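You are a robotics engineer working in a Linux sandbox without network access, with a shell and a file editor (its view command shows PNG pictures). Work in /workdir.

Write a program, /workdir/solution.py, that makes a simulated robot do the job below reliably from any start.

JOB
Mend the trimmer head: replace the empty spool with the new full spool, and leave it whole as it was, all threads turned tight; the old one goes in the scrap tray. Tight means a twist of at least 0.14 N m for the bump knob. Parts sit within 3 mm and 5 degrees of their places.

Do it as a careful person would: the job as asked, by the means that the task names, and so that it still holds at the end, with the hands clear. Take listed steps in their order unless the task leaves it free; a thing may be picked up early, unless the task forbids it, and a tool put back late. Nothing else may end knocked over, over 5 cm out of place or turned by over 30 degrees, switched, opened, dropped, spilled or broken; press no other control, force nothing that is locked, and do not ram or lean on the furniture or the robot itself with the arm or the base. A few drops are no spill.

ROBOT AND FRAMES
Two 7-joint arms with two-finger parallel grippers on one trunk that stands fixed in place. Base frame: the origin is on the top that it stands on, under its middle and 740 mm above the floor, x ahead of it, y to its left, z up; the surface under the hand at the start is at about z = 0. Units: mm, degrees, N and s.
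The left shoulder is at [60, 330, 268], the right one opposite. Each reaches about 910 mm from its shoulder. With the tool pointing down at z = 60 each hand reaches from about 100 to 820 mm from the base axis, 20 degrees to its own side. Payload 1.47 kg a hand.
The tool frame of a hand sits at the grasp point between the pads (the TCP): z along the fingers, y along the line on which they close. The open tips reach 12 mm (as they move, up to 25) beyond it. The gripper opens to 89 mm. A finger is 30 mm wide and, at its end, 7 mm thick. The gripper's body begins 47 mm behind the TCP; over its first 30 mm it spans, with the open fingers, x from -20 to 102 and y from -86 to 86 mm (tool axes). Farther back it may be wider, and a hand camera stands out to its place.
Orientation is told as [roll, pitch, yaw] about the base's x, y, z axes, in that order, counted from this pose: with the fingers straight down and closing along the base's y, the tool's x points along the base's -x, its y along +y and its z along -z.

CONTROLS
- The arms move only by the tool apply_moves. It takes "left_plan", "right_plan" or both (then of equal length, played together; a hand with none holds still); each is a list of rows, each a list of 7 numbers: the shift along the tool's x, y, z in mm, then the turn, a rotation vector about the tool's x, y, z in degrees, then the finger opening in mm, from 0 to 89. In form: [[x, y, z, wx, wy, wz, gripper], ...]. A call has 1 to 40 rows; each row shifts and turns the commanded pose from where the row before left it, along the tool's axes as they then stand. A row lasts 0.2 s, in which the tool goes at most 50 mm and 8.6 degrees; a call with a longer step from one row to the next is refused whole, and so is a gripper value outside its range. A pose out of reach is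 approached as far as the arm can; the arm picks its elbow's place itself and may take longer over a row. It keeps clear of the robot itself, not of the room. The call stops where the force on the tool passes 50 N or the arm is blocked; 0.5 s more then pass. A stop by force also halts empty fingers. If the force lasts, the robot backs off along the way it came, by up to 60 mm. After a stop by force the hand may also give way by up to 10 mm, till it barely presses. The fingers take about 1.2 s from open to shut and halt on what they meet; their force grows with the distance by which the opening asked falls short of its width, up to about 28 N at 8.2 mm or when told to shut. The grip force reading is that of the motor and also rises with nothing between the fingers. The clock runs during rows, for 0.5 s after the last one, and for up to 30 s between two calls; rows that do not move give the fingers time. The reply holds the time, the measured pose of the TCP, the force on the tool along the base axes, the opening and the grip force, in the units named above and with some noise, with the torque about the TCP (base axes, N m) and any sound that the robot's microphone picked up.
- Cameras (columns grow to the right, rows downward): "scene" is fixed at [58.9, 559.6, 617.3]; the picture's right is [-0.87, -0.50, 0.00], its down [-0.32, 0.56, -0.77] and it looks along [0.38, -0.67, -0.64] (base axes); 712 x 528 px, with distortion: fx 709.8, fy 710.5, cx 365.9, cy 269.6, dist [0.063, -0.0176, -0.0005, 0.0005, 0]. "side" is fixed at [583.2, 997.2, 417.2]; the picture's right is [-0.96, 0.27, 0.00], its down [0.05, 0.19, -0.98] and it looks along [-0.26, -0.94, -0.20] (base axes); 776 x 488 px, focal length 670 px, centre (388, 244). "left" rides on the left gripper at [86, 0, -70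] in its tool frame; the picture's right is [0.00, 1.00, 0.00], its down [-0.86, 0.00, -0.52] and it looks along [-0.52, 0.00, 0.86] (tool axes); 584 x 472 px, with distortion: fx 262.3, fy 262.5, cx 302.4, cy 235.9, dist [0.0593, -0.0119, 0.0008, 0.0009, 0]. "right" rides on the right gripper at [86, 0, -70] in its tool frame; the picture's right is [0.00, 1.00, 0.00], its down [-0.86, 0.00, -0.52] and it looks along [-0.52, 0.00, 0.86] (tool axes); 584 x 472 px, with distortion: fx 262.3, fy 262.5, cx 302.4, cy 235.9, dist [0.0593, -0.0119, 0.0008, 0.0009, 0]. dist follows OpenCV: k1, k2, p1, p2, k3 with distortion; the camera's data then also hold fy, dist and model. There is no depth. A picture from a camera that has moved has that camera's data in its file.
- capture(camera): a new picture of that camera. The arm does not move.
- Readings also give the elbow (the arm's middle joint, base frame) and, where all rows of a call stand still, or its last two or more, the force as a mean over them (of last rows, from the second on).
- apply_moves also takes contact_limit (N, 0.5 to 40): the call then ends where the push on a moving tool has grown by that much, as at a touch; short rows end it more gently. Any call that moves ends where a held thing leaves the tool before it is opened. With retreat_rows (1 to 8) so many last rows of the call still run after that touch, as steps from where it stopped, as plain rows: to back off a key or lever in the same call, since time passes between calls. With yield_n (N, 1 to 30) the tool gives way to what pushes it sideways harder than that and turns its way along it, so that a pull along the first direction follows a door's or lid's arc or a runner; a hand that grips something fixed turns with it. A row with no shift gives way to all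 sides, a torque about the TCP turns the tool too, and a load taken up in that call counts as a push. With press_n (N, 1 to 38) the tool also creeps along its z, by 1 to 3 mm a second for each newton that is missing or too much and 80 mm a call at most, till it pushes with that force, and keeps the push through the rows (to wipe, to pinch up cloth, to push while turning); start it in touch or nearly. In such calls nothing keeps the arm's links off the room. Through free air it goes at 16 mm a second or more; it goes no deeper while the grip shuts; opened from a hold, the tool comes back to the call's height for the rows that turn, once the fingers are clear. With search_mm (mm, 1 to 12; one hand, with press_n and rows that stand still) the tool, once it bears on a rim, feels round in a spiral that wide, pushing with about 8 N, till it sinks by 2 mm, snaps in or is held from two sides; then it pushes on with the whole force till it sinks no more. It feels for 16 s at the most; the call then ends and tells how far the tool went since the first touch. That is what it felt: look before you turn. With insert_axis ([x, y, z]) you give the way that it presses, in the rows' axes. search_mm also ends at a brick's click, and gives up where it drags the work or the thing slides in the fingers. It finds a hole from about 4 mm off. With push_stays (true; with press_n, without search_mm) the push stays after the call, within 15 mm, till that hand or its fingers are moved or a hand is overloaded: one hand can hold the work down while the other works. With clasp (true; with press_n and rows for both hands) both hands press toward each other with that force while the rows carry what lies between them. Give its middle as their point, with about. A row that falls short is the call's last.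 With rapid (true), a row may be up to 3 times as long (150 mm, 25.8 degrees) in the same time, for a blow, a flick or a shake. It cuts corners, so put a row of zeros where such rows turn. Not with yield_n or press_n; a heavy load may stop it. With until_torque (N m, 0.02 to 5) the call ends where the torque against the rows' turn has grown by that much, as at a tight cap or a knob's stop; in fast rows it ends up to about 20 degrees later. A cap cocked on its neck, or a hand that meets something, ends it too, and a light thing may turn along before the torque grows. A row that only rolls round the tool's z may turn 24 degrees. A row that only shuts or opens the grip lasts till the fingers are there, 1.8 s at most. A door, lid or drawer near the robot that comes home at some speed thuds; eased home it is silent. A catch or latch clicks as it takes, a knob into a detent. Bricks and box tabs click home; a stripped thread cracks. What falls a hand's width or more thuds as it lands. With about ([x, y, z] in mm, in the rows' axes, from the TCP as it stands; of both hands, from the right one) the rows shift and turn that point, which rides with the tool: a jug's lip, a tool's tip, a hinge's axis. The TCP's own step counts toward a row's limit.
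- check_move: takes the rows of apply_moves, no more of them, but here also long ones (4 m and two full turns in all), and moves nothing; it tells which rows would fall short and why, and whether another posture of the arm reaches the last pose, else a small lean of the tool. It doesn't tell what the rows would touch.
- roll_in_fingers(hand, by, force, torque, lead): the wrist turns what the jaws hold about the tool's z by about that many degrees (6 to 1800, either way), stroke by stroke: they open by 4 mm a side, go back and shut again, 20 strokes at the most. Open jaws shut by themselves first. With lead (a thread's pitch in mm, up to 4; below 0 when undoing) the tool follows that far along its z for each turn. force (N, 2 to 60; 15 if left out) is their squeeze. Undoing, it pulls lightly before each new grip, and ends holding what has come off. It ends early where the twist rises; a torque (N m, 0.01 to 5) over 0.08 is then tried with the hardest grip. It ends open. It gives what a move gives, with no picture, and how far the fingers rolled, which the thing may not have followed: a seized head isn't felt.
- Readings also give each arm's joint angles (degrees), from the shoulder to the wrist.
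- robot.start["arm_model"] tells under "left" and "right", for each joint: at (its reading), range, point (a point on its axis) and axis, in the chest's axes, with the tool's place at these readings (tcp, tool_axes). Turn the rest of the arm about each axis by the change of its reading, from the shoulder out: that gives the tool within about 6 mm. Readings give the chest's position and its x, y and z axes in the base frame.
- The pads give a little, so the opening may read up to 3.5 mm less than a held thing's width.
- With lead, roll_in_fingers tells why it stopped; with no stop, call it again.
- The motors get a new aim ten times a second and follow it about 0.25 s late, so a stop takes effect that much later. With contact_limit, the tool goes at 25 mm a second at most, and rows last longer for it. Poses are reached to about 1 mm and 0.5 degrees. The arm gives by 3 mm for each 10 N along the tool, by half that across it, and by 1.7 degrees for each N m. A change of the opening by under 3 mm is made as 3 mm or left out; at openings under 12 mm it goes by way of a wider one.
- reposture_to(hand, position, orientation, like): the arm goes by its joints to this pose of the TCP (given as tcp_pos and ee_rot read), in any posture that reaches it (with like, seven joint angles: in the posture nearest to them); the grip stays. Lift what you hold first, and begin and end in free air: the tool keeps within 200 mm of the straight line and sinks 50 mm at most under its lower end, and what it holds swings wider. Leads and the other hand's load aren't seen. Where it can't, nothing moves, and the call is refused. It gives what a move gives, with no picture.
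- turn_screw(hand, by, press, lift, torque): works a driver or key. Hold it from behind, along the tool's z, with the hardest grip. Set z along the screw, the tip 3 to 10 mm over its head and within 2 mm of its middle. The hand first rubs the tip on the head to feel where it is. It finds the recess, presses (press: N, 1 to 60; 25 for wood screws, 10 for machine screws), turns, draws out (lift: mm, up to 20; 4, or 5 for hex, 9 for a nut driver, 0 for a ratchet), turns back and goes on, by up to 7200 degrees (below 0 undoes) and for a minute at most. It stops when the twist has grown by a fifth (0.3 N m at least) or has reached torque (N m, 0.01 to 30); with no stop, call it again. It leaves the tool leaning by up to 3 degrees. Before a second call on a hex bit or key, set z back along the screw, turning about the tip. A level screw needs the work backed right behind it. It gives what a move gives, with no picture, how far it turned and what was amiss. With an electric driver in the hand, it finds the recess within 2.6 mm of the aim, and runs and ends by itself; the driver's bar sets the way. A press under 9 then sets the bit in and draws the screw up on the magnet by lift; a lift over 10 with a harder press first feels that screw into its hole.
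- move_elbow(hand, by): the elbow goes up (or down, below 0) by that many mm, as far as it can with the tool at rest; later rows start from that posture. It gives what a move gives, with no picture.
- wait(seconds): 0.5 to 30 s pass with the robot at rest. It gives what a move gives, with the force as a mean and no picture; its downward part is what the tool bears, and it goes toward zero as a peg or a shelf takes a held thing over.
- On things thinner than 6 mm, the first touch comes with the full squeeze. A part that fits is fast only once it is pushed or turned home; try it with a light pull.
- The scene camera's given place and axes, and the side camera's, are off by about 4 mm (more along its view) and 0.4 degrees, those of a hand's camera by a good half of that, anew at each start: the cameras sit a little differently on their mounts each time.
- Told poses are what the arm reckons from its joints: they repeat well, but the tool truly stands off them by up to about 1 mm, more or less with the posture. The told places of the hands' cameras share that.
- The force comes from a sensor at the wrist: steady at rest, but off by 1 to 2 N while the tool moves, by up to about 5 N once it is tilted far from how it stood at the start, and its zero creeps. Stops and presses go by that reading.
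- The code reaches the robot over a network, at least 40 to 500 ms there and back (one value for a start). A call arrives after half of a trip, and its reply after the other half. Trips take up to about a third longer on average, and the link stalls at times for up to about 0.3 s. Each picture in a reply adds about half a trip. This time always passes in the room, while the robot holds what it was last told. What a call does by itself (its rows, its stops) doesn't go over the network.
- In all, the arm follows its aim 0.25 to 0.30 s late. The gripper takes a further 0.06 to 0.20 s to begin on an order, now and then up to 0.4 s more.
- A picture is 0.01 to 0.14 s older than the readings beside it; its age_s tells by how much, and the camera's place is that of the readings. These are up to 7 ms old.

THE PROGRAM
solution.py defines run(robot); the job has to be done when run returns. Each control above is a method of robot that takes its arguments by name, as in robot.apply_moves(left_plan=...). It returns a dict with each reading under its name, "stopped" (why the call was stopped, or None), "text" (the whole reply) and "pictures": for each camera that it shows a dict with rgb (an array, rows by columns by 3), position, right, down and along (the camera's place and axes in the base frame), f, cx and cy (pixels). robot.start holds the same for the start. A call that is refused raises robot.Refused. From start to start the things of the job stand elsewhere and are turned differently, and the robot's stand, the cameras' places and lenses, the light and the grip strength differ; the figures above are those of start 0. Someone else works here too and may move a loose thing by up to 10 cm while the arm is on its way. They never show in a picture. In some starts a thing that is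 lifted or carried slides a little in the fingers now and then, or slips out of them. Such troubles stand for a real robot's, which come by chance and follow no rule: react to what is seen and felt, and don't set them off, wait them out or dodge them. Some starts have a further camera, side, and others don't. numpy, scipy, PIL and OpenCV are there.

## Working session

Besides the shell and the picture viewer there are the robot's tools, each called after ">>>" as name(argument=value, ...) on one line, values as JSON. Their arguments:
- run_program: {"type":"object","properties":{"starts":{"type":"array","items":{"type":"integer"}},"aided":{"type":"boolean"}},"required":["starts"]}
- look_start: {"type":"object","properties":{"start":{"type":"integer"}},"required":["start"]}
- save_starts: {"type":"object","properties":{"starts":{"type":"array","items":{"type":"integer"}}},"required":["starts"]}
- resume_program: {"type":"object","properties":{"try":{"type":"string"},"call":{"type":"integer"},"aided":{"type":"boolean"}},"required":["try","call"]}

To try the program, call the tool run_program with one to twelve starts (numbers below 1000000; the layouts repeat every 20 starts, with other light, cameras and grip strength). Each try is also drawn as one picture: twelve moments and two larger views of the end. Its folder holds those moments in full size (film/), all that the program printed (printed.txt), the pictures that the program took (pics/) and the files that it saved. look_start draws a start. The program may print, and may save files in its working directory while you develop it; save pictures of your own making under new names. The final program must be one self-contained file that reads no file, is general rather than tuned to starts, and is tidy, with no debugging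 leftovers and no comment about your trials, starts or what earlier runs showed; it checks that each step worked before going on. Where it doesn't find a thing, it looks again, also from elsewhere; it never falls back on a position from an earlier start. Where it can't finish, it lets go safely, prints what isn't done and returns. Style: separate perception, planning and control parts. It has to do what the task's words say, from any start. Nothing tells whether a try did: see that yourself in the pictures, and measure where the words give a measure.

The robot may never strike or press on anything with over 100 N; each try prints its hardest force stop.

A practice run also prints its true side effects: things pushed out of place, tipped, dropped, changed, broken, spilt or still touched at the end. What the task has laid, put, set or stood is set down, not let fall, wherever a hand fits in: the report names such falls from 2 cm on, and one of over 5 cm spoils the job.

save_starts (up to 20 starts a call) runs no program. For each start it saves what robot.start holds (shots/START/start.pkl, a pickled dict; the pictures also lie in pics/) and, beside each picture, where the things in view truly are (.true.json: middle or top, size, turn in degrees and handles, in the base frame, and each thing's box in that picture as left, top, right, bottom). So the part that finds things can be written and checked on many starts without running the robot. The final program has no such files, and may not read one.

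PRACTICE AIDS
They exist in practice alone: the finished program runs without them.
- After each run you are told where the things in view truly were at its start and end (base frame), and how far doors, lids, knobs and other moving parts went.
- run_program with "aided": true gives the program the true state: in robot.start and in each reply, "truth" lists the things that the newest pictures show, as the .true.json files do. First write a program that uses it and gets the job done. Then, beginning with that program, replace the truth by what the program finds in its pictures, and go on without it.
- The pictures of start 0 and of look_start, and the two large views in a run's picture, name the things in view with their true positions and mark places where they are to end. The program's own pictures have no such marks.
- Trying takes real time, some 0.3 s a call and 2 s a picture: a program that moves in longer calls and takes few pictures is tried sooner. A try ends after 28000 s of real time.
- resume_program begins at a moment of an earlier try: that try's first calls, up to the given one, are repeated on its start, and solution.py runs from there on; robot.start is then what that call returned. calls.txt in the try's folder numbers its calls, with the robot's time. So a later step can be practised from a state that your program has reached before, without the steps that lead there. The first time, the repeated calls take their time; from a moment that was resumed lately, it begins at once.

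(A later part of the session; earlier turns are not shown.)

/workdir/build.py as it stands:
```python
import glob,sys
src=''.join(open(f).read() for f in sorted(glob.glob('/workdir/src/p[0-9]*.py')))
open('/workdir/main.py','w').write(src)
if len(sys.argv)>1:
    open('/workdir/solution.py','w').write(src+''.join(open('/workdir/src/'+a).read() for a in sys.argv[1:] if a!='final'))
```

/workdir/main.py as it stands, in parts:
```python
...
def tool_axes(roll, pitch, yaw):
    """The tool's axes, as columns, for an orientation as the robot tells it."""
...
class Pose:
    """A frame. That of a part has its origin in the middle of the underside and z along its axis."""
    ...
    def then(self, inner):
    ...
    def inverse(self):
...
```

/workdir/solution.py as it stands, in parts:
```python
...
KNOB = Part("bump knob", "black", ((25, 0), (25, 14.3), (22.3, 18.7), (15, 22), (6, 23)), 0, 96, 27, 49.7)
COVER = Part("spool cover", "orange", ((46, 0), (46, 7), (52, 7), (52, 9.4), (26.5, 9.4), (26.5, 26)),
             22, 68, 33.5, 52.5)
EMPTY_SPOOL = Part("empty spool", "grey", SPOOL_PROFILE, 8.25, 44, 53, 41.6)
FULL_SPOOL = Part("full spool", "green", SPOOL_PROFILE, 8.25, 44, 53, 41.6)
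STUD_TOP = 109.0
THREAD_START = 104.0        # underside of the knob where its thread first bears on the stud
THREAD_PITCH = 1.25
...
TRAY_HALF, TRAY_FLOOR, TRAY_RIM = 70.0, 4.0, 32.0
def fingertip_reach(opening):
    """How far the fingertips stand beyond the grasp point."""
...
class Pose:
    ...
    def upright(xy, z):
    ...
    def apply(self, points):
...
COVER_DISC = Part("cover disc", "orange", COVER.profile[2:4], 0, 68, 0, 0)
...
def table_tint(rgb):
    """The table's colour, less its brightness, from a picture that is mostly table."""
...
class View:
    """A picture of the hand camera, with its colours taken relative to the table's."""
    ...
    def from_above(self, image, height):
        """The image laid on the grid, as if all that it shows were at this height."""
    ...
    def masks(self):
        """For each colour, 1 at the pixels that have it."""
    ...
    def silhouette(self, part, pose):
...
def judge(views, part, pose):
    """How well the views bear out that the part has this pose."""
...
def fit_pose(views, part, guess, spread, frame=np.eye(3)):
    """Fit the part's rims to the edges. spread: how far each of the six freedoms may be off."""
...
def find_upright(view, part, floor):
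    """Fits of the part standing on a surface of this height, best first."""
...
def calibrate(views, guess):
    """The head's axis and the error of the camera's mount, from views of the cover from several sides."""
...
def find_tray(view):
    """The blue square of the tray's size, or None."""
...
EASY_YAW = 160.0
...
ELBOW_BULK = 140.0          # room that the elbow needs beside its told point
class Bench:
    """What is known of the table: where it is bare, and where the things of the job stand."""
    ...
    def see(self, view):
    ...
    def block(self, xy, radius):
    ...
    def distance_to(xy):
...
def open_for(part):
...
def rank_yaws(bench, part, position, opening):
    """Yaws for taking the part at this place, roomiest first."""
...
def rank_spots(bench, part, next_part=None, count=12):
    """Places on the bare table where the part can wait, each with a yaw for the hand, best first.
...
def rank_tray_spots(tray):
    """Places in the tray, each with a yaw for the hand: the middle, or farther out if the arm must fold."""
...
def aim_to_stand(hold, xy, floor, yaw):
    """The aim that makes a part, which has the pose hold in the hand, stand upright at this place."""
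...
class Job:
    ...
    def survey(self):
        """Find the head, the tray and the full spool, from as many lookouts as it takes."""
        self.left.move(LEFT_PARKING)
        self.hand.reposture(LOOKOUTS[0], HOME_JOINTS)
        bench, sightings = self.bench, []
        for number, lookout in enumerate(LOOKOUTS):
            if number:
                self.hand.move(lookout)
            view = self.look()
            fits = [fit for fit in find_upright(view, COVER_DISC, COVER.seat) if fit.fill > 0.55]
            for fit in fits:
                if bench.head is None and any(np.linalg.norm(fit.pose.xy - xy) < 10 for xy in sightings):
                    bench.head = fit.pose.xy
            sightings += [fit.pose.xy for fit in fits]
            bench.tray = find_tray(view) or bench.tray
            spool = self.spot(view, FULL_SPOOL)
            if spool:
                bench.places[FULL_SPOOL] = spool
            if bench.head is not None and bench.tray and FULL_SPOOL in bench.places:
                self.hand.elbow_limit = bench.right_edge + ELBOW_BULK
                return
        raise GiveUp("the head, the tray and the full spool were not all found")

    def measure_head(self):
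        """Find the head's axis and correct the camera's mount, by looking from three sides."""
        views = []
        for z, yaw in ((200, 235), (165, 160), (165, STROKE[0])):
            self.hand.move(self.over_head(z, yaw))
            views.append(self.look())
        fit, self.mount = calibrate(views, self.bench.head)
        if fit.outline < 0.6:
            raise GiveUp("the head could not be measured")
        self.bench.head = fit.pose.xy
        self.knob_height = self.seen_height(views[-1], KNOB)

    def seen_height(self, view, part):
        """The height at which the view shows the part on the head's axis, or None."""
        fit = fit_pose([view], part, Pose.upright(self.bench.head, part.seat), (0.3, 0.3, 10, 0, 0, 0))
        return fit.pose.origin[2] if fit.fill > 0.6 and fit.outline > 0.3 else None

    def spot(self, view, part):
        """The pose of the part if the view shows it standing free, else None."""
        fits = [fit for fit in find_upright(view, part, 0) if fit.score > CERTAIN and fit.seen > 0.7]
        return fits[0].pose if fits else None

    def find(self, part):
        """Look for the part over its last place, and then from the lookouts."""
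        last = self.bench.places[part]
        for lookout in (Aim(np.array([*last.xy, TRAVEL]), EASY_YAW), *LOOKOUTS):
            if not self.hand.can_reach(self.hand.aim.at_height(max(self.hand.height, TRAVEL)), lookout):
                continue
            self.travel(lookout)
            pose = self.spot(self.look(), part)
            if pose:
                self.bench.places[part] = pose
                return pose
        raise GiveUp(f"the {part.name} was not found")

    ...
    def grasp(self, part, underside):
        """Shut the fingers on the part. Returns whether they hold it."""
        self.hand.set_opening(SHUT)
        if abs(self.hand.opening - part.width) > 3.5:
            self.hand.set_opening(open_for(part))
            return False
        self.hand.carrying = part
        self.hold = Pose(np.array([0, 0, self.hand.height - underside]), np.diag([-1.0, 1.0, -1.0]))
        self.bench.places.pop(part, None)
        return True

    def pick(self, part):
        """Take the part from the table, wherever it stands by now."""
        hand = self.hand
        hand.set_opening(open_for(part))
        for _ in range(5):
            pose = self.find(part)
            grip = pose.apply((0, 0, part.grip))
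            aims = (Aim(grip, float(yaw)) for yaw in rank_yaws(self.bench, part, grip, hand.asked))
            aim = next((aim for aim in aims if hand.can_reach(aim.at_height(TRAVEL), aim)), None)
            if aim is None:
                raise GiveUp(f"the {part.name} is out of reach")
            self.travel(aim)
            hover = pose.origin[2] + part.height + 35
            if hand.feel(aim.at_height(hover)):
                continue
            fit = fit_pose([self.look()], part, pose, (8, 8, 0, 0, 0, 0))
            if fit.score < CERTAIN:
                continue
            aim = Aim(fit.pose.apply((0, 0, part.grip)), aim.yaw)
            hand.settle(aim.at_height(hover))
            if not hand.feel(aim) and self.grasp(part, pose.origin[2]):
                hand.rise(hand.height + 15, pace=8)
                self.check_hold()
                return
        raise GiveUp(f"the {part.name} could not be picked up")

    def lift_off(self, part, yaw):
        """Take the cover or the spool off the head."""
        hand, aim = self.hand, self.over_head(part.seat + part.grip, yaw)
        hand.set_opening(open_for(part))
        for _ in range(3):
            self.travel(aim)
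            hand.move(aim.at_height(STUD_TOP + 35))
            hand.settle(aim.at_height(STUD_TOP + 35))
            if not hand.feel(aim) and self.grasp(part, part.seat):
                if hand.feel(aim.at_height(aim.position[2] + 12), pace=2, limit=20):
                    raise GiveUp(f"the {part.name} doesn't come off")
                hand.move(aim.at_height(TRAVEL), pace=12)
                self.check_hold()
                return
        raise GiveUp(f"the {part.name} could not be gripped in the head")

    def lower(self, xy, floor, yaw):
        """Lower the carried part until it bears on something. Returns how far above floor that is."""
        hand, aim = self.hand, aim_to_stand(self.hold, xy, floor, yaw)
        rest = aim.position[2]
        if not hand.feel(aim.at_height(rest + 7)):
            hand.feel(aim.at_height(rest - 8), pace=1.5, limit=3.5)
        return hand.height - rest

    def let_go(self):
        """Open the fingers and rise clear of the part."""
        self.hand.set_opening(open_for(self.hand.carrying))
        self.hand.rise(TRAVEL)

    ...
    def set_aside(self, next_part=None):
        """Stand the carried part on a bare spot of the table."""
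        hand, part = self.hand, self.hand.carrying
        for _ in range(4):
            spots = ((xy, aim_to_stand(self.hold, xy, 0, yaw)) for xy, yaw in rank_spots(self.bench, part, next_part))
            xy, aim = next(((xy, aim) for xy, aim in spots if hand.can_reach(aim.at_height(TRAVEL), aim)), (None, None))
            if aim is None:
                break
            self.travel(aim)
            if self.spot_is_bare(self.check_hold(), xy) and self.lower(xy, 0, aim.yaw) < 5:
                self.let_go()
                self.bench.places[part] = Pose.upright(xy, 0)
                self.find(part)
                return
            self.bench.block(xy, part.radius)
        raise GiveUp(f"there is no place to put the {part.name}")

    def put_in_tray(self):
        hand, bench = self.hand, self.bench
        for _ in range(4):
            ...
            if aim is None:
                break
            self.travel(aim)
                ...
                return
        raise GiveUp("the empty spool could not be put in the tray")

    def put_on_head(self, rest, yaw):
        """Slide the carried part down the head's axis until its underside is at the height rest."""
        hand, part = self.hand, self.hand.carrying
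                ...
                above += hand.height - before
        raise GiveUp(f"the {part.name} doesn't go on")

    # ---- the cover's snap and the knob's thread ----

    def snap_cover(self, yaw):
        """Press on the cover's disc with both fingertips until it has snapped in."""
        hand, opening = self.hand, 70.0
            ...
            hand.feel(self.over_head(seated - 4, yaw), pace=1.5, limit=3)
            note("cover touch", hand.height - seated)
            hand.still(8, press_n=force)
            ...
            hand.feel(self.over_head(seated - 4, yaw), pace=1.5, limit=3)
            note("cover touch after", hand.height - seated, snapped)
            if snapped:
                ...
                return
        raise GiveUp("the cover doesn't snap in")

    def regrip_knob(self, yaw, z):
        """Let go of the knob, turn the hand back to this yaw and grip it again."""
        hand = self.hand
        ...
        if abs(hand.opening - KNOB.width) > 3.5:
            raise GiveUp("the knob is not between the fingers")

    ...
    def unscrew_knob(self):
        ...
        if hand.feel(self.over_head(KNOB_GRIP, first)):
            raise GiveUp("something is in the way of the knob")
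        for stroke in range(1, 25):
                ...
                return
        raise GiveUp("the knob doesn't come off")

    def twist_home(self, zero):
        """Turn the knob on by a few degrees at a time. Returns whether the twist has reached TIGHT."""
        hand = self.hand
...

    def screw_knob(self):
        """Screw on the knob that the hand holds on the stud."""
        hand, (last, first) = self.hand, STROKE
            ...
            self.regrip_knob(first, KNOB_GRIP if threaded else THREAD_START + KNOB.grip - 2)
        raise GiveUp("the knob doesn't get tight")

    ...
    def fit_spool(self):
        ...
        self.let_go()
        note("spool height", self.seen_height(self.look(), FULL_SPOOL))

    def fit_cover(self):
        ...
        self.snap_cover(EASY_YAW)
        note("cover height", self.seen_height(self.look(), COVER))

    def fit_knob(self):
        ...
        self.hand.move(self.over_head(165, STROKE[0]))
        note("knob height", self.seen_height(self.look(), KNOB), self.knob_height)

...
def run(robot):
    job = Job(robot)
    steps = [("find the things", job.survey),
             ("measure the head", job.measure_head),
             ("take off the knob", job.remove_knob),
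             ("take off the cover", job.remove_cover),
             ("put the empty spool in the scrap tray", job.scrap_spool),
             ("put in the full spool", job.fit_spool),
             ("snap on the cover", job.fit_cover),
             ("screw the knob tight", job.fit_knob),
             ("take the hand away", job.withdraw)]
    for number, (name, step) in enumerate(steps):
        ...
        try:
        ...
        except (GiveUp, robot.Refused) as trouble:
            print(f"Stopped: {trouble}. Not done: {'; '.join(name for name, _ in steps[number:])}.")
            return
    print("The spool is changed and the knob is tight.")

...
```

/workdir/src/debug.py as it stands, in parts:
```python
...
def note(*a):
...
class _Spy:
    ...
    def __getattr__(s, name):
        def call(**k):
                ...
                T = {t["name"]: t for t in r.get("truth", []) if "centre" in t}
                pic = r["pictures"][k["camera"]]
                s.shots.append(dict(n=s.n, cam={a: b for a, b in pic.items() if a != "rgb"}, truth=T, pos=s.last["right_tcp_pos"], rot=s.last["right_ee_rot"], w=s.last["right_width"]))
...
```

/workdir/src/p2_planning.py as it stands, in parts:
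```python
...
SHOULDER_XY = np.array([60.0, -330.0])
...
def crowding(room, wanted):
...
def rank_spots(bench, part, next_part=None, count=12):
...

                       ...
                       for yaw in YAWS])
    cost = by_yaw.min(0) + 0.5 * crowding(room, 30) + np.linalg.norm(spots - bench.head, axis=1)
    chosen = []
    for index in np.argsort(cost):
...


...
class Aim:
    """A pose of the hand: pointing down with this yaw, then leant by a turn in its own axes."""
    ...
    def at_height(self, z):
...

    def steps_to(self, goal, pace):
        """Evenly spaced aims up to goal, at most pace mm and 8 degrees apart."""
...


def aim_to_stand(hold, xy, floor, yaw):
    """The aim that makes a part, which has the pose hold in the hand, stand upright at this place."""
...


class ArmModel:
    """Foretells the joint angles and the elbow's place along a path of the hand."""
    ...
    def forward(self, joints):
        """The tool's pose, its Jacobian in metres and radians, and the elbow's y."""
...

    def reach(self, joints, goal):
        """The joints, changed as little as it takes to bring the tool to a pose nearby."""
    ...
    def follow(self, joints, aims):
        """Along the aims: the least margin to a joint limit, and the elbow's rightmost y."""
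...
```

```bash
cd /workdir && cat > src/p3_hand.py <<'EOF'
# ======================================================================================
# Control: the hand
# ======================================================================================

SHUT = 0.0
WIDE = 89.0
STILL = np.zeros(6)


class GiveUp(Exception):
    """The job can't be finished."""


class Lost(Exception):
    """The part is no longer between the fingers."""


class Hand:
    """One arm with its gripper."""

    def __init__(self, robot, side):
        self.robot, self.side, self.reading = robot, side, robot.start
        self.model = ArmModel(robot.start, side)
        self.asked = WIDE           # the opening last asked for
        self.sent = None            # the aim last sent to, while that is where the hand should be
        self.carrying = None
        self.elbow_limit = -np.inf

    def read(self, name):
        return np.array(self.reading[f"{self.side}_{name}"], float)

    @property
    def pose(self):
        return Pose(self.read("tcp_pos"), tool_axes(*self.read("ee_rot")))

    @property
    def aim(self):
        """What the next rows count from: between the last aim and the measured pose, which trails it."""
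        yaw = (self.read("ee_rot")[2] + 20) % 360 - 20
        lean = Rotation.from_matrix(tool_axes(0, 0, yaw).T @ self.pose.axes).as_rotvec(degrees=True)
        measured = Aim(self.pose.origin, yaw, lean)
        return self.sent.toward(measured, 0.35) if self.sent else measured

    @property
    def height(self):
        return float(self.read("tcp_pos")[2])

    @property
    def opening(self):
        return float(self.read("width"))

    @property
    def twist(self):
        return float(self.read("ft_torque")[2])

    def heard(self, sound):
        return any(line.startswith("heard") and sound in line for line in self.reading["text"].splitlines())

    def take_reply(self, reply):
        """Note the reply. Returns why the call was stopped, or an empty string."""
        self.reading = reply
        stop = reply["stopped"] or ""
        if stop:
            self.sent = None
        if "blocked" in stop:
            raise GiveUp(f"the {self.side} arm met something")
        if self.carrying and ("left the tool" in stop or self.opening < self.carrying.width - 10):
            self.carrying = None
            raise Lost()
        return stop

    def run(self, rows, **options):
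        """Play rows of six numbers with the opening as it was asked."""
        self.sent = None
        plan = [[*map(float, row), self.asked] for row in rows]
        for first in range(0, len(plan), 40):
            stop = self.take_reply(self.robot.apply_moves(**{f"{self.side}_plan": plan[first:first + 40]}, **options))
            if stop:
                return stop
        return ""

    def path_through(self, aims, pace):
        path = [self.aim]
        for goal in aims:
            path += path[-1].steps_to(goal, pace)
        return path

    def rows_through(self, aims, pace):
        path = self.path_through(aims, pace)
        steps = (last.pose.inverse().then(aim.pose) for last, aim in zip(path, path[1:]))
        return [[*step.origin, *Rotation.from_matrix(step.axes).as_rotvec(degrees=True)] for step in steps]

    def has_room(self, *aims):
        """Whether the joints allow the way through the aims from this posture, with the elbow off the wall."""
        return self.model.allows(self.read("joint angles"), self.path_through(aims, 30), self.elbow_limit)

    def can_reach(self, *aims):
        """Whether the arm can pass through the aims, if need be from its home posture."""
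        if not self.model.allows(HOME_JOINTS, HOME.path_through(aims, 30), self.elbow_limit):
            return False
        rows = [[*map(float, row), self.asked] for row in self.rows_through(aims, 150)]
        return len(rows) <= 40 and "fall short" not in self.robot.check_move(**{f"{self.side}_plan": rows})["text"]

    def reposture(self, aim):
        """Go by the joints to this aim, in the posture that the arm has there when it comes from home."""
        like = self.model.follow(HOME_JOINTS, HOME.steps_to(aim, 30))[-1]
        self.sent = None
        self.take_reply(self.robot.reposture_to(hand=self.side, position=[*map(float, aim.position)],
                                                orientation=[0.0, 0.0, float(aim.yaw)], like=[*map(float, like)]))

    def go(self, aims, pace, **options):
        """Follow the aims. Returns why that was stopped, or an empty string."""
        stop = self.run(self.rows_through(aims, pace), **options)
        if "left the tool" in stop:
            stop = self.run(self.rows_through(aims[-1:], pace), **options)
        if not stop and np.linalg.norm(self.pose.origin - aims[-1].position) < 3:
            self.sent = aims[-1]
        return stop

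    def move(self, *aims, pace=40):
        """Go through free air."""
        if self.go(aims, pace) or np.linalg.norm(self.pose.origin - aims[-1].position) > 25:
            raise GiveUp(f"the {self.side} hand did not get where it was sent")

    def settle(self, aim):
        """Go to the aim as exactly as the arm can."""
        for _ in range(2):
            if np.linalg.norm((self.pose.origin - aim.position) * (1, 1, 0.3)) > 0.7:
                self.move(aim)

    def feel(self, aim, pace=5.0, limit=5.0):
        """Go slowly toward the aim. Returns whether a touch ended the move."""
        return bool(self.go([aim], pace, contact_limit=limit))

    def rise(self, z, pace=30):
        if self.height < z - 2:
            self.move(self.aim.at_height(z), pace=pace)

    def still(self, count=2, **options):
        return self.run([STILL] * count, **options)

    def set_opening(self, opening):
        if opening != SHUT:
            self.carrying = None
        sent, self.asked = self.sent, float(opening)
        if not self.still(1):
            self.sent = sent

    def roll(self, degrees, pace, lead=0.0, **options):
        """Turn about the tool's axis, clockwise from above for positive degrees."""
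        count = int(np.ceil(abs(degrees) / pace))
        return self.run([[0, 0, lead * degrees / 360 / count, 0, 0, degrees / count]] * count, **options)


EOF
python3 - <<'EOF'
p='/workdir/src/p3_hand.py'; s=open(p).read()
s=s.replace('''    def path_through(self, aims, pace):
        path = [self.aim]
        for goal in aims:
            path += path[-1].steps_to(goal, pace)
        return path

''','').replace('path = self.path_through(aims, pace)','path = self.aim.path_through(aims, pace)').replace('self.path_through(aims, 30)','self.aim.path_through(aims, 30)').replace('HOME.steps_to(aim, 30)','HOME.path_through([aim], 30)')
open(p,'w').write(s)
p='/workdir/src/p2_planning.py'; s=open(p).read()
i=s.index('    def steps_to'); j=s.index('def aim_to_stand')
s=s[:i]+'''    def toward(self, other, share):
        start, end = (np.r_[aim.position, aim.yaw, aim.lean] for aim in (self, other))
        between = start + share * (end - start)
        return Aim(between[:3], between[3], between[4:])

    def path_through(self, goals, pace):
        """Aims from this one through the goals, at most pace mm and 8 degrees apart."""
        path = [self]
        for goal in goals:
            last = path[-1]
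            angle = np.linalg.norm([goal.yaw - last.yaw, *np.subtract(goal.lean, last.lean)])
            count = int(np.ceil(max(np.linalg.norm(goal.position - last.position) / pace, angle / 8, 1)))
            path += [last.toward(goal, (step + 1) / count) for step in range(count)]
        return path


HOME = Aim(np.array([290.0, -180.0, 380.0]), 180.0)
HOME_JOINTS = np.array([-29.0, -52.0, 33.0, 123.0, 26.0, 103.0, -1.0])


'''+s[j:]
i=s.index('    def reach(self')
s=s[:i]+'''    def follow(self, joints, path):
        """The joints at each aim of the path, changed as little as it takes."""
        postures = []
        for goal in (aim.pose for aim in path):
            for _ in range(2):
                tool, jacobian, _ = self.forward(joints)
                error = np.r_[(goal.origin - tool.origin) / 1000, cv2.Rodrigues(goal.axes @ tool.axes.T)[0].ravel()]
                joints = joints + np.degrees(np.linalg.pinv(jacobian) @ error)
            postures.append(joints)
        return np.array(postures)

    def allows(self, joints, path, elbow_limit):
        """Whether the joints stay in range along the path, and the elbow to the left of its limit."""
        postures = self.follow(joints, path)[1:]
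        in_range = np.all((postures > self.limits[:, 0] + 2) & (postures < self.limits[:, 1] - 2))
        return bool(in_range) and min(self.forward(posture)[2] for posture in postures) > elbow_limit


'''
s=s.replace('''    cost = by_yaw.min(0) + 0.5 * crowding(room, 30) + np.linalg.norm(spots - bench.head, axis=1)
''','''    cramped = crowding(np.linalg.norm(spots - SHOULDER_XY, axis=1), 340) + crowding(np.linalg.norm(spots, axis=1), 200)
    cost = by_yaw.min(0) + 0.5 * crowding(room, 30) + 0.04 * cramped + np.linalg.norm(spots - bench.head, axis=1)
''')
open(p,'w').write(s)
EOF
cat t10.py
```

```text
from off import *
import pickle
ims=[]
for d in sorted(glob.glob('runs/01[56]_*')):
    d=d[5:]; s=int(d.split('start')[1]); th=layout(s); P=pics(d); t0=time.time()
    tint=table_tint(load(P[1])['rgb']); V=[mkview(p,88.8,tint) for p in P[1:]]
    b=Bench(); b.head=np.array(th['bump knob']['centre'][:2])
    for i in (0,1,3,7,6): b.see(V[i])
    b.tray=find_tray(V[0]); b.places[FULL_SPOOL]=find_upright(V[1],FULL_SPOOL,0)[0].pose
    k=rank_spots(b,KNOB,COVER); b.places[KNOB]=Pose.upright(k[0][0],0); c=rank_spots(b,COVER); b.places[COVER]=Pose.upright(c[0][0],0)
    y=rank_yaws(b,FULL_SPOOL,b.places[FULL_SPOOL].apply((0,0,53)),60)
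    print(s,b.head,'edge',b.right_edge-b.head[1],'knob',k[0],'cover',c[0],len(c),'spool',b.places[FULL_SPOOL].xy.round(),y[0],round(time.time()-t0,1))
    H=b.heights(); im=cv2.applyColorMap(np.clip(H*1.8,0,255).astype(np.uint8),cv2.COLORMAP_VIRIDIS)[::-1,::-1,::-1]
    ims.append(cv2.resize(im,None,fx=1.5,fy=1.5,interpolation=cv2.INTER_NEAREST))
sheet(ims,4,'v/a.png')
```

```bash
cd /workdir && cat > src/p4_job.py <<'EOF'
# ======================================================================================
# Control: the job
# ======================================================================================

LEFT_PARKING = Aim(np.array([330.0, 520.0, 400.0]), 70.0)
LOOKOUTS = (HOME, *(Aim(np.array(place, float), 180.0) for place in
                    ((320, 20, 360), (290, 170, 350), (240, -80, 330), (370, -200, 350))))
TRAVEL = 180.0              # height of the grasp point at which a held part clears the head
ALOFT = 250.0               # the same for moves by the joints, which may sag
STROKE = (70.0, 250.0)      # the yaws between which the hand turns the knob
KNOB_GRIP = 123.5           # the fingers hold the knob here and stay above the cover's collar
TIGHT = 0.27
CERTAIN = 0.5               # score from which a fit counts as the part
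HANGING = np.diag([-1.0, 1.0, -1.0])


class Job:
    def __init__(self, robot):
        self.robot = robot
        self.hand, self.left = Hand(robot, "right"), Hand(robot, "left")
        self.bench = Bench()
        self.tint, self.mount = None, np.zeros(6)
        self.hold = None            # pose of the carried part in the hand
        self.knob_height = None     # how high the tight knob looks
        self.thread_turns = None    # how many turns took the knob off

    # ---- going and looking ----

    def over_head(self, z, yaw):
        return Aim(np.array([*self.bench.head, z]), yaw)

    def travel(self, aim):
        """Go up and across to above the aim, in a posture that leaves room to go down to it."""
        hand, high = self.hand, aim.at_height(max(aim.position[2], TRAVEL))
        hand.rise(TRAVEL)
        if hand.has_room(high, aim):
            hand.move(high, pace=30 if hand.carrying else 45)
        if np.linalg.norm(hand.pose.origin - high.position) > 25 or not hand.has_room(aim):
            hand.rise(ALOFT)
            hand.reposture(high.at_height(max(high.position[2], ALOFT)))
            hand.move(high)

    def first_in_reach(self, aims):
        """The first of the aims that the hand can come down to, or None."""
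        start = self.hand.aim.at_height(max(self.hand.height, TRAVEL))
        return next((aim for aim in aims
                     if self.hand.can_reach(start, aim.at_height(max(aim.position[2], TRAVEL)), aim)), None)

    def look(self):
        picture = self.robot.capture(camera="right")["pictures"]["right"]
        if self.tint is None:
            self.tint = table_tint(picture["rgb"])
        view = View(picture, self.hand.pose, self.hand.opening, self.tint, self.mount)
        self.bench.see(view)
        return view

    def views_from(self, lookouts):
        for lookout in lookouts:
            if self.first_in_reach([lookout]):
                self.travel(lookout)
                yield self.look()

    def survey(self):
        """Find the head, the tray and the full spool, from as many lookouts as it takes."""
        self.left.move(LEFT_PARKING)
        self.hand.reposture(HOME)
        bench, sightings = self.bench, []
        for view in self.views_from(LOOKOUTS):
            fits = [fit for fit in find_upright(view, COVER_DISC, COVER.seat) if fit.fill > 0.55]
            for fit in fits:
                if bench.head is None and any(np.linalg.norm(fit.pose.xy - xy) < 10 for xy in sightings):
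                    bench.head = fit.pose.xy
            sightings += [fit.pose.xy for fit in fits]
            bench.tray = find_tray(view) or bench.tray
            spool = self.spot(view, FULL_SPOOL)
            if spool:
                bench.places[FULL_SPOOL] = spool
            if bench.head is not None and bench.tray and FULL_SPOOL in bench.places:
                self.hand.elbow_limit = bench.right_edge + ELBOW_BULK
                return
        raise GiveUp("the head, the tray and the full spool were not all found")

    def measure_head(self):
        """Find the head's axis and correct the camera's mount, by looking from three sides."""
        views = list(self.views_from(self.over_head(TRAVEL, yaw) for yaw in (235, 160, STROKE[0])))
        fit, self.mount = calibrate(views, self.bench.head)
        note("head", fit.pose, fit, self.mount)
        if fit.outline < 0.6:
            raise GiveUp("the head could not be measured")
        self.bench.head = fit.pose.xy
        self.knob_height = self.seen_height(views[-1], KNOB)

    def seen_height(self, view, part):
        """The height at which the view shows the part on the head's axis, or None."""
        fit = fit_pose([view], part, Pose.upright(self.bench.head, part.seat), (0.3, 0.3, 10, 0, 0, 0))
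        note("seen", part.name, fit.pose, fit)
        return fit.pose.origin[2] if fit.fill > 0.6 and fit.outline > 0.3 else None

    def spot(self, view, part):
        """The pose of the part if the view shows it standing free, else None."""
        fits = [fit for fit in find_upright(view, part, 0) if fit.score > CERTAIN and fit.seen > 0.7]
        return fits[0].pose if fits else None

    def find(self, part):
        """Look for the part over its last place, and then from the lookouts."""
        last = self.bench.places[part]
        for view in self.views_from((Aim(np.array([*last.xy, TRAVEL]), EASY_YAW), *LOOKOUTS)):
            pose = self.spot(view, part)
            if pose:
                self.bench.places[part] = pose
                return pose
        raise GiveUp(f"the {part.name} was not found")

    def check_hold(self):
        """See whether the carried part has slid in the fingers, and note how it sits now."""
        part, view = self.hand.carrying, self.look()
        hand = self.hand.pose
        fit = fit_pose([view], part, hand.then(self.hold), (5, 1, 5, 1, 4, 0), hand.axes)
        seen = hand.inverse().then(fit.pose)
        change = self.hold.inverse().then(seen)
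        note("hold", part.name, seen, fit, "was", self.hold)
        if fit.score > CERTAIN and (np.linalg.norm(change.origin) > 2.5 or change.tilt > 4):
            self.hold = seen
        return view

    # ---- taking and putting ----

    def grasp(self, part, underside):
        """Shut the fingers on the part. Returns whether they hold it."""
        self.hand.set_opening(SHUT)
        if abs(self.hand.opening - part.width) > 3.5:
            self.hand.set_opening(open_for(part))
            return False
        self.hand.carrying = part
        self.hold = Pose(np.array([0, 0, self.hand.height - underside]), HANGING)
        self.bench.places.pop(part, None)
        return True

    def pick(self, part):
        """Take the part from the table, wherever it stands by now."""
        hand = self.hand
        hand.set_opening(open_for(part))
        for _ in range(5):
            pose = self.find(part)
            grip = pose.apply((0, 0, part.grip))
            aim = self.first_in_reach(Aim(grip, float(yaw)) for yaw in rank_yaws(self.bench, part, grip, hand.asked))
            if aim is None:
                raise GiveUp(f"the {part.name} is out of reach")
            self.travel(aim)
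            hover = pose.origin[2] + part.height + 35
            if hand.feel(aim.at_height(hover)):
                continue
            fit = fit_pose([self.look()], part, pose, (8, 8, 0, 0, 0, 0))
            if fit.score < CERTAIN:
                continue
            aim = Aim(fit.pose.apply((0, 0, part.grip)), aim.yaw)
            hand.settle(aim.at_height(hover))
            if not hand.feel(aim) and self.grasp(part, pose.origin[2]):
                hand.rise(hand.height + 15, pace=8)
                self.check_hold()
                return
        raise GiveUp(f"the {part.name} could not be picked up")

    def lift_off(self, part, yaw):
        """Take the cover or the spool off the head."""
        hand, aim = self.hand, self.over_head(part.seat + part.grip, yaw)
        hand.set_opening(open_for(part))
        for _ in range(3):
            self.travel(aim)
            hand.move(aim.at_height(STUD_TOP + 35))
            hand.settle(aim.at_height(STUD_TOP + 35))
            if not hand.feel(aim) and self.grasp(part, part.seat):
                if hand.feel(aim.at_height(aim.position[2] + 12), pace=2, limit=20):
                    raise GiveUp(f"the {part.name} doesn't come off")
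                hand.move(aim.at_height(TRAVEL), pace=12)
                self.check_hold()
                return
        raise GiveUp(f"the {part.name} could not be gripped in the head")

    def lower(self, xy, floor, yaw):
        """Lower the carried part until it bears on something. Returns how far above floor that is."""
        hand, aim = self.hand, aim_to_stand(self.hold, xy, floor, yaw)
        rest = aim.position[2]
        if hand.height < rest + 9 or not hand.feel(aim.at_height(rest + 7)):
            hand.feel(aim.at_height(rest - 8), pace=1.5, limit=3.5)
        return hand.height - rest

    def let_go(self):
        """Open the fingers and rise clear of the part."""
        self.hand.set_opening(open_for(self.hand.carrying))
        self.hand.rise(TRAVEL)

    def shows_free(self, view, xy, colour):
        """Whether the view shows nothing but this colour where the carried part is to stand."""
        part = self.hand.carrying
        shown = view.unhidden * (1 - cv2.dilate(view.silhouette(part, view.hand.then(self.hold)), np.ones((15, 15))))
        needed = (self.bench.distance_to(xy) < part.radius + 5) & (view.from_above(shown, 0) > 0.9)
        other = np.sum(needed & (view.from_above(view.masks[colour], 0) < 0.5))
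        note("free", needed.sum(), other)
        return other < 8 + 0.1 * needed.sum()

    def put_down(self, spots, floor, colour):
        """Stand the carried part on the first spot in reach. Returns that spot, and whether it was free."""
        part = self.hand.carrying
        aim = self.first_in_reach(aim_to_stand(self.hold, xy, floor, yaw) for xy, yaw in spots)
        if aim is None:
            raise GiveUp(f"there is no place in reach for the {part.name}")
        xy = aim.pose.then(self.hold).xy
        self.travel(aim)
        if not self.shows_free(self.check_hold(), xy, colour) or self.lower(xy, floor, aim.yaw) > 6:
            return xy, False
        self.let_go()
        self.bench.places[part] = Pose.upright(xy, floor)
        return xy, True

    def set_aside(self, next_part=None):
        """Stand the carried part on a bare spot of the table."""
        part = self.hand.carrying
        for _ in range(4):
            xy, stands = self.put_down(rank_spots(self.bench, part, next_part), 0, "table")
            if stands:
                self.find(part)
                return
            self.bench.block(xy, part.radius)
        raise GiveUp(f"there is no place to put the {part.name}")

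    def put_in_tray(self):
        for _ in range(4):
            if self.put_down(rank_tray_spots(self.bench.tray), TRAY_FLOOR, "blue")[1]:
                view = self.look()
                note("in tray", judge([view], EMPTY_SPOOL, self.bench.places[EMPTY_SPOOL]))
                return
            self.bench.tray = next(filter(None, map(find_tray, self.views_from(LOOKOUTS))), self.bench.tray)
        raise GiveUp("the empty spool could not be put in the tray")

    def put_on_head(self, rest, yaw):
        """Slide the carried part down the head's axis until its underside is at the height rest."""
        hand, part = self.hand, self.hand.carrying
        for _ in range(3):
            self.travel(aim_to_stand(self.hold, self.bench.head, rest, yaw))
            self.check_hold()
            entry = aim_to_stand(self.hold, self.bench.head, STUD_TOP + 6, yaw)
            hand.move(entry, pace=20)
            hand.settle(entry)
            xy = self.bench.head
            for _ in range(5):
                above = self.lower(xy, rest, yaw)
                note("above", above)
                if above < 3:
                    return
                before = hand.height
                hand.still(3, press_n=5)
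                if hand.height > before - 2:
                    hand.still(3, press_n=7, search_mm=6)
                if hand.height > before - 1.5:
                    break
                xy = hand.pose.then(self.hold).xy
        raise GiveUp(f"the {part.name} doesn't go on")

    # ---- the cover's snap and the knob's thread ----

    def snap_cover(self, yaw):
        """Press on the cover's disc with both fingertips until it has snapped in."""
        hand, opening = self.hand, 70.0
        seated = COVER.seat + COVER_DISC.height + fingertip_reach(opening)
        hand.set_opening(opening)
        for force in (20, 23, 26):
            hand.settle(self.over_head(seated + 5, yaw))
            hand.feel(self.over_head(seated - 4, yaw), pace=1.5, limit=3)
            note("cover touch", hand.height - seated)
            hand.still(8, press_n=force)
            snapped = hand.heard("snap")
            hand.move(self.over_head(seated + 9, yaw), pace=4)
            hand.feel(self.over_head(seated - 4, yaw), pace=1.5, limit=3)
            note("cover touch after", hand.height - seated, snapped)
            if snapped:
                hand.rise(TRAVEL)
                return
        raise GiveUp("the cover doesn't snap in")

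    def regrip_knob(self, yaw, z):
        """Let go of the knob, turn the hand back to this yaw and grip it again."""
        hand = self.hand
        hand.set_opening(KNOB.width + 13)
        if abs(hand.aim.yaw - yaw) > 8:
            hand.roll(hand.aim.yaw - yaw, pace=23)
        hand.move(self.over_head(z, yaw))
        hand.set_opening(SHUT)
        if abs(hand.opening - KNOB.width) > 3.5:
            raise GiveUp("the knob is not between the fingers")

    def knob_holds(self, lift):
        """Pull lightly on the gripped knob. Returns whether the thread keeps it from rising that far."""
        hand, before = self.hand, self.hand.aim
        held = hand.feel(before.at_height(hand.height + lift), pace=0.7, limit=3)
        note("pull", held, hand.height - before.position[2])
        if held:
            hand.move(before)
        return held

    def unscrew_knob(self):
        hand, (first, last) = self.hand, STROKE
        hand.set_opening(KNOB.width + 13)
        self.travel(self.over_head(KNOB_GRIP, first))
        if not hand.has_room(self.over_head(KNOB_GRIP, first), self.over_head(KNOB_GRIP, last)):
            raise GiveUp("the arm has no room to turn the knob")
        if hand.feel(self.over_head(KNOB_GRIP, first)):
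            raise GiveUp("something is in the way of the knob")
        for stroke in range(1, 25):
            self.regrip_knob(first, KNOB_GRIP)
            hand.roll(first - last, pace=12 if stroke == 1 else 20, lead=THREAD_PITCH)
            self.thread_turns = stroke * (last - first) / 360
            grip_height = hand.height - THREAD_START
            if self.thread_turns >= 4 and not self.knob_holds(lift=12):
                hand.carrying = KNOB
                self.hold = Pose(np.array([0, 0, grip_height]), HANGING)
                hand.move(self.over_head(TRAVEL, last), pace=12)
                self.check_hold()
                return
        raise GiveUp("the knob doesn't come off")

    def twist_home(self, zero):
        """Turn the knob on by a few degrees at a time. Returns whether the twist has reached TIGHT."""
        hand = self.hand
        for _ in range(10):
            twist = hand.twist - zero
            note("twist", twist, hand.aim.yaw)
            if twist >= TIGHT:
                return True
            if hand.aim.yaw < STROKE[0] - 15:
                break
            hand.roll(float(np.clip((TIGHT + 0.02 - twist) / 0.015, 3, 8)), pace=3)
        return False

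    def screw_knob(self):
        """Screw on the knob that the hand holds on the stud."""
        hand, (last, first) = self.hand, STROKE
        hand.carrying = None
        zero, turns, threaded = hand.twist, 0.0, False
        for _ in range(24):
            start = hand.aim.yaw
            push = {} if threaded else {"press_n": 4}
            stop = hand.roll(start - last, pace=12, lead=THREAD_PITCH, until_torque=0.1, **push)
            tight = bool(stop) and self.twist_home(zero)
            turns += (start - hand.aim.yaw) / 360
            if tight:
                note("turns", turns, self.thread_turns)
                hand.set_opening(KNOB.width + 13)
                return
            if not threaded and turns > 0.9:
                threaded = self.knob_holds(lift=4)
            self.regrip_knob(first, KNOB_GRIP if threaded else THREAD_START + KNOB.grip - 2)
        raise GiveUp("the knob doesn't get tight")

    # ---- the steps ----

    def remove_knob(self):
        self.unscrew_knob()
        self.set_aside(COVER)

    def remove_cover(self):
        self.lift_off(COVER, EASY_YAW)
        self.set_aside()

    def scrap_spool(self):
        self.lift_off(EMPTY_SPOOL, EASY_YAW)
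        self.put_in_tray()

    def fit_spool(self):
        self.pick(FULL_SPOOL)
        self.put_on_head(FULL_SPOOL.seat, EASY_YAW)
        self.let_go()
        note("spool height", self.seen_height(self.look(), FULL_SPOOL))

    def fit_cover(self):
        self.pick(COVER)
        self.put_on_head(COVER.seat + 1.5, EASY_YAW)
        self.snap_cover(EASY_YAW)
        note("cover height", self.seen_height(self.look(), COVER))

    def fit_knob(self):
        self.pick(KNOB)
        self.put_on_head(THREAD_START, STROKE[1])
        self.screw_knob()
        self.travel(self.over_head(TRAVEL, STROKE[0]))
        note("knob height", self.seen_height(self.look(), KNOB), self.knob_height)

    def withdraw(self):
        self.hand.set_opening(WIDE)
        self.hand.move(self.over_head(330, EASY_YAW))
        self.look()


def run(robot):
    job = Job(robot)
    steps = [("find the things", job.survey),
             ("measure the head", job.measure_head),
             ("take off the knob", job.remove_knob),
             ("take off the cover", job.remove_cover),
             ("put the empty spool in the scrap tray", job.scrap_spool),
             ("put in the full spool", job.fit_spool),
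             ("snap on the cover", job.fit_cover),
             ("screw the knob tight", job.fit_knob),
             ("take the hand away", job.withdraw)]
    for number, (name, step) in enumerate(steps):
        note("STEP", name)
        try:
            step()
        except Lost:
            job.hand.set_opening(WIDE)
            job.hand.still(5)
            job.look()
            job.hand.move(job.hand.aim.at_height(300))
            job.look()
            print("lost in", name)
            return
        except (GiveUp, robot.Refused) as trouble:
            print(f"Stopped: {trouble}. Not done: {'; '.join(name for name, _ in steps[number:])}.")
            return
    print("The spool is changed and the knob is tight.")
EOF
python3 build.py debug.py && python3 -m pyflakes solution.py; python3 t10.py 2>&1 | cut -c1-220
```

```text
22 [ 208. -150.] edge -430.0 knob (array([200., 108.]), 70.0) cover (array([ 88., 140.]), 175.0) 9 spool [167.  30.] 160 0.3
23 [258. -50.] edge -430.0 knob (array([152.,  76.]), 220.0) cover (array([280., 108.]), 130.0) 12 spool [181. 186.] 130 0.3
32 [ 258. -100.] edge -424.0 knob (array([328., 140.]), 70.0) cover (array([232.,  60.]), 160.0) 12 spool [ 91. 111.] 175 0.3
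36 [258. -50.] edge -430.0 knob (array([136., 140.]), 160.0) cover (array([248., 108.]), 145.0) 12 spool [365.  -8.] 235 0.3
25 [ 308. -100.] edge -420.0 knob (array([152., 124.]), 145.0) cover (array([232.,  44.]), 160.0) 12 spool [351.  66.] 130 0.3
27 [ 308. -150.] edge -426.0 knob (array([344.,  -4.]), 130.0) cover (array([200., -20.]), 175.0) 12 spool [290.  79.] 160 0.3
29 [308. -50.] edge -426.0 knob (array([200., 172.]), 160.0) cover (array([296., 108.]), 145.0) 12 spool [167.  31.] 160 0.3
33 [ 308. -150.] edge -426.0 knob (array([344.,  -4.]), 130.0) cover (array([200., -20.]), 175.0) 12 spool [275.  78.] 160 0.3
34 [258. -50.] edge -434.0 knob (array([152.,  76.]), 85.0) cover (array([296., 108.]), 160.0) 12 spool [176. 158.] 130 0.3
37 [258. -50.] edge -434.0 knob (array([280., 188.]), 130.0) cover (array([168.,  92.]), 175.0) 12 spool [304.  79.] 115 0.3
python3.13: No module named pyflakes
```

>>> run_program(starts=[40,42,43,45,46,49], aided=true)

```text
start 40: the program ran to its end; ended at 444 s after 277 calls; force stops 0; side effects: none; picture: runs/019_start40/film.png
truly, at the start (base frame, mm): full spool middle [361.0, 102.0, 26.0], turned -158.0 degrees; spool cover middle [308.0, -100.0, 81.0], turned -90.0 degrees; bump knob middle [308.0, -100.0, 108.0], turned -90.0 degrees; scrap top [368.0, -300.0, 4.0], turned -90.0 degrees; scrap tray middle [368.0, -300.0, 16.0], turned -90.0 degrees; trimmer head leaflet middle [604.0, -84.0, 133.0], turned -88.0 degrees; carburetor middle [322.0, 279.0, 32.0], turned -90.0 degrees
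truly, at the end (base frame, mm): full spool middle [308.0, -99.0, 70.0], turned -158.0 degrees; spool cover middle [308.0, -100.0, 81.0], turned -96.0 degrees; bump knob middle [308.0, -100.0, 108.0], turned 115.0 degrees; empty spool middle [370.0, -295.0, 30.0], turned -135.0 degrees; scrap top [368.0, -300.0, 4.0], turned -90.0 degrees; trimmer head leaflet middle [604.0, -84.0, 133.0], turned -88.0 degrees; scrap tray middle [368.0, -300.0, 16.0], turned -90.0 degrees; small spark plug middle [320.0, 371.0, 39.0], turned -90.0 degrees; cylinder barrel middle [443.0, 625.0, 27.0], turned -180.0 degrees; reed block middle [404.0, 367.0, 28.0], turned -90.0 degrees; finned head middle [443.0, 485.0, 12.0], turned 0.0 degrees; cap nut middle [272.0, 379.0, 20.0], turned -90.0 degrees; plug cap middle [320.0, 327.0, 30.0], turned -90.0 degrees; cap nut middle [272.0, 343.0, 20.0], turned -90.0 degrees; engine leaflet middle [616.0, 560.0, 133.0], turned -90.0 degrees; carburetor middle [322.0, 279.0, 32.0], turned -90.0 degrees
The spool is changed and the knob is tight.

start 42: the program ran to its end; ended at 522 s after 283 calls; force stops 0; side effects: none; picture: runs/019_start42/film.png
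truly, at the start (base frame, mm): full spool middle [169.0, 30.0, 26.0], turned 129.0 degrees; spool cover middle [208.0, -150.0, 81.0], turned -90.0 degrees; bump knob middle [208.0, -150.0, 108.0], turned -90.0 degrees; scrap top [268.0, -350.0, 4.0], turned -90.0 degrees; trimmer head leaflet middle [412.0, -28.0, 133.0], turned -85.0 degrees; scrap tray middle [268.0, -350.0, 16.0], turned -90.0 degrees; air filter pod middle [304.0, 235.0, 28.0], turned -90.0 degrees; carburetor middle [222.0, 229.0, 32.0], turned -90.0 degrees
truly, at the end (base frame, mm): full spool middle [208.0, -149.0, 70.0], turned 129.0 degrees; spool cover middle [208.0, -150.0, 81.0], turned -89.0 degrees; bump knob middle [208.0, -150.0, 108.0], turned 42.0 degrees; empty spool middle [285.0, -346.0, 30.0], turned -131.0 degrees; scrap top [268.0, -350.0, 4.0], turned -90.0 degrees; trimmer head leaflet middle [412.0, -28.0, 133.0], turned -85.0 degrees; engine leaflet middle [517.0, 510.0, 133.0], turned -90.0 degrees; scrap tray middle [268.0, -350.0, 16.0], turned -90.0 degrees; reed block middle [304.0, 317.0, 28.0], turned -90.0 degrees; small spark plug middle [220.0, 321.0, 39.0], turned -90.0 degrees
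The spool is changed and the knob is tight.

start 43: the program ran to its end; ended at 454 s after 282 calls; force stops 0; side effects: none; picture: runs/019_start43/film.png
truly, at the start (base frame, mm): full spool middle [179.0, 184.0, 26.0], turned 63.0 degrees; spool cover middle [258.0, -50.0, 81.0], turned -90.0 degrees; bump knob middle [258.0, -50.0, 108.0], turned -90.0 degrees; scrap top [318.0, -250.0, 4.0], turned -90.0 degrees; trimmer head leaflet middle [516.0, -128.0, 133.0], turned -88.0 degrees; scrap tray middle [318.0, -250.0, 16.0], turned -90.0 degrees; air filter pod middle [354.0, 335.0, 28.0], turned -90.0 degrees; carburetor middle [272.0, 329.0, 32.0], turned -90.0 degrees; cap nut middle [222.0, 321.0, 20.0], turned -90.0 degrees; plug cap middle [270.0, 377.0, 30.0], turned -90.0 degrees
truly, at the end (base frame, mm): full spool middle [259.0, -50.0, 70.0], turned 63.0 degrees; spool cover middle [258.0, -50.0, 81.0], turned -118.0 degrees; bump knob middle [258.0, -50.0, 108.0], turned 129.0 degrees; empty spool middle [324.0, -243.0, 30.0], turned -130.0 degrees; scrap top [318.0, -250.0, 4.0], turned -90.0 degrees; trimmer head leaflet middle [516.0, -128.0, 133.0], turned -88.0 degrees; small spark plug middle [270.0, 421.0, 39.0], turned -90.0 degrees; scrap tray middle [318.0, -250.0, 16.0], turned -90.0 degrees; reed block middle [354.0, 417.0, 28.0], turned -90.0 degrees; finned head middle [393.0, 535.0, 12.0], turned 0.0 degrees; plug cap middle [270.0, 377.0, 30.0], turned -90.0 degrees; engine leaflet middle [566.0, 610.0, 133.0], turned -90.0 degrees; cap nut middle [222.0, 429.0, 20.0], turned -90.0 degrees; cylinder barrel middle [393.0, 675.0, 27.0], turned -180.0 degrees; cap nut middle [222.0, 393.0, 20.0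], turned -90.0 degrees; air filter pod middle [354.0, 335.0, 28.0], turned -90.0 degrees
The spool is changed and the knob is tight.

start 45: the program ran to its end; ended at 466 s after 283 calls; force stops 0; side effects: none; picture: runs/019_start45/film.png
truly, at the start (base frame, mm): full spool middle [353.0, 65.0, 26.0], turned -46.0 degrees; spool cover middle [308.0, -100.0, 81.0], turned -90.0 degrees; bump knob middle [308.0, -100.0, 108.0], turned -90.0 degrees; scrap top [368.0, -300.0, 4.0], turned -90.0 degrees; trimmer head leaflet middle [586.0, -49.0, 133.0], turned -96.0 degrees; scrap tray middle [368.0, -300.0, 16.0], turned -90.0 degrees; air filter pod middle [404.0, 285.0, 28.0], turned -90.0 degrees; carburetor middle [322.0, 279.0, 32.0], turned -90.0 degrees
truly, at the end (base frame, mm): full spool middle [309.0, -99.0, 70.0], turned -41.0 degrees; spool cover middle [308.0, -100.0, 81.0], turned -70.0 degrees; bump knob middle [308.0, -100.0, 108.0], turned 8.0 degrees; empty spool middle [370.0, -300.0, 30.0], turned -134.0 degrees; scrap top [368.0, -300.0, 4.0], turned -90.0 degrees; trimmer head leaflet middle [586.0, -49.0, 133.0], turned -96.0 degrees; scrap tray middle [368.0, -300.0, 16.0], turned -90.0 degrees; small spark plug middle [320.0, 371.0, 39.0], turned -90.0 degrees; reed block middle [404.0, 367.0, 28.0], turned -90.0 degrees; cap nut middle [272.0, 379.0, 20.0], turned -90.0 degrees; plug cap middle [320.0, 327.0, 30.0], turned -90.0 degrees; cap nut middle [272.0, 343.0, 20.0], turned -90.0 degrees; engine leaflet middle [617.0, 560.0, 133.0], turned -90.0 degrees; carburetor middle [322.0, 279.0, 32.0], turned -90.0 degrees; cap nut middle [272.0, 307.0, 20.0], turned -90.0 degrees; air filter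 pod middle [404.0, 285.0, 28.0], turned -90.0 degrees
The spool is changed and the knob is tight.

start 46: the program ran to its end; ended at 458 s after 285 calls; force stops 0; side effects: none; picture: runs/019_start46/film.png
truly, at the start (base frame, mm): full spool middle [182.0, 94.0, 26.0], turned -142.0 degrees; spool cover middle [258.0, -50.0, 81.0], turned -90.0 degrees; bump knob middle [258.0, -50.0, 108.0], turned -90.0 degrees; scrap top [318.0, -250.0, 4.0], turned -90.0 degrees; trimmer head leaflet middle [540.0, -156.0, 133.0], turned -94.0 degrees; air filter pod middle [354.0, 335.0, 28.0], turned -90.0 degrees; carburetor middle [272.0, 329.0, 32.0], turned -90.0 degrees; scrap tray middle [318.0, -250.0, 16.0], turned -90.0 degrees; cap nut middle [222.0, 321.0, 20.0], turned -90.0 degrees; plug cap middle [270.0, 377.0, 30.0], turned -90.0 degrees; cap nut middle [222.0, 357.0, 20.0], turned -90.0 degrees; reed block middle [354.0, 417.0, 28.0], turned -90.0 degrees
truly, at the end (base frame, mm): full spool middle [258.0, -49.0, 70.0], turned -142.0 degrees; spool cover middle [258.0, -50.0, 81.0], turned -90.0 degrees; bump knob middle [258.0, -50.0, 108.0], turned -141.0 degrees; empty spool middle [320.0, -240.0, 30.0], turned -130.0 degrees; scrap top [318.0, -250.0, 4.0], turned -90.0 degrees; small spark plug middle [270.0, 421.0, 39.0], turned -90.0 degrees; scrap tray middle [318.0, -250.0, 16.0], turned -90.0 degrees; trimmer head leaflet middle [540.0, -156.0, 133.0], turned -94.0 degrees; reed block middle [354.0, 417.0, 28.0], turned -90.0 degrees; finned head middle [393.0, 535.0, 12.0], turned 0.0 degrees; plug cap middle [270.0, 377.0, 30.0], turned -90.0 degrees; engine leaflet middle [566.0, 610.0, 133.0], turned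 -90.0 degrees; cap nut middle [222.0, 429.0, 20.0], turned -90.0 degrees; cylinder barrel middle [393.0, 675.0, 27.0], turned -180.0 degrees; cap nut middle [222.0, 393.0, 20.0], turned -90.0 degrees; air filter pod middle [354.0, 335.0, 28.0], turned -90.0 degrees
The spool is changed and the knob is tight.

start 49: the program ran to its end; ended at 443 s after 277 calls; force stops 0; side effects: none; picture: runs/019_start49/film.png
truly, at the start (base frame, mm): full spool middle [166.0, 28.0, 26.0], turned 117.0 degrees; spool cover middle [308.0, -50.0, 81.0], turned -90.0 degrees; bump knob middle [308.0, -50.0, 108.0], turned -90.0 degrees; scrap top [368.0, -250.0, 4.0], turned -90.0 degrees; scrap tray middle [368.0, -250.0, 16.0], turned -90.0 degrees; trimmer head leaflet middle [566.0, -142.0, 133.0], turned -86.0 degrees
truly, at the end (base frame, mm): full spool middle [308.0, -50.0, 70.0], turned 117.0 degrees; spool cover middle [308.0, -50.0, 81.0], turned -105.0 degrees; bump knob middle [308.0, -50.0, 108.0], turned 84.0 degrees; empty spool middle [374.0, -253.0, 30.0], turned -131.0 degrees; scrap top [368.0, -250.0, 4.0], turned -90.0 degrees; trimmer head leaflet middle [566.0, -142.0, 133.0], turned -86.0 degrees; small spark plug middle [320.0, 421.0, 39.0], turned -90.0 degrees; scrap tray middle [368.0, -250.0, 16.0], turned -90.0 degrees; reed block middle [404.0, 417.0, 28.0], turned -90.0 degrees; cap nut middle [272.0, 429.0, 20.0], turned -90.0 degrees; plug cap middle [320.0, 377.0, 30.0], turned -90.0 degrees; cap nut middle [272.0, 393.0, 20.0], turned -90.0 degrees; finned head middle [443.0, 535.0, 12.0], turned 0.0 degrees; carburetor middle [322.0, 329.0, 32.0], turned -90.0 degrees; cap nut middle [272.0, 357.0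, 20.0], turned -90.0 degrees; air filter pod middle [404.0, 335.0, 28.0], turned -90.0 degrees
The spool is changed and the knob is tight.
```

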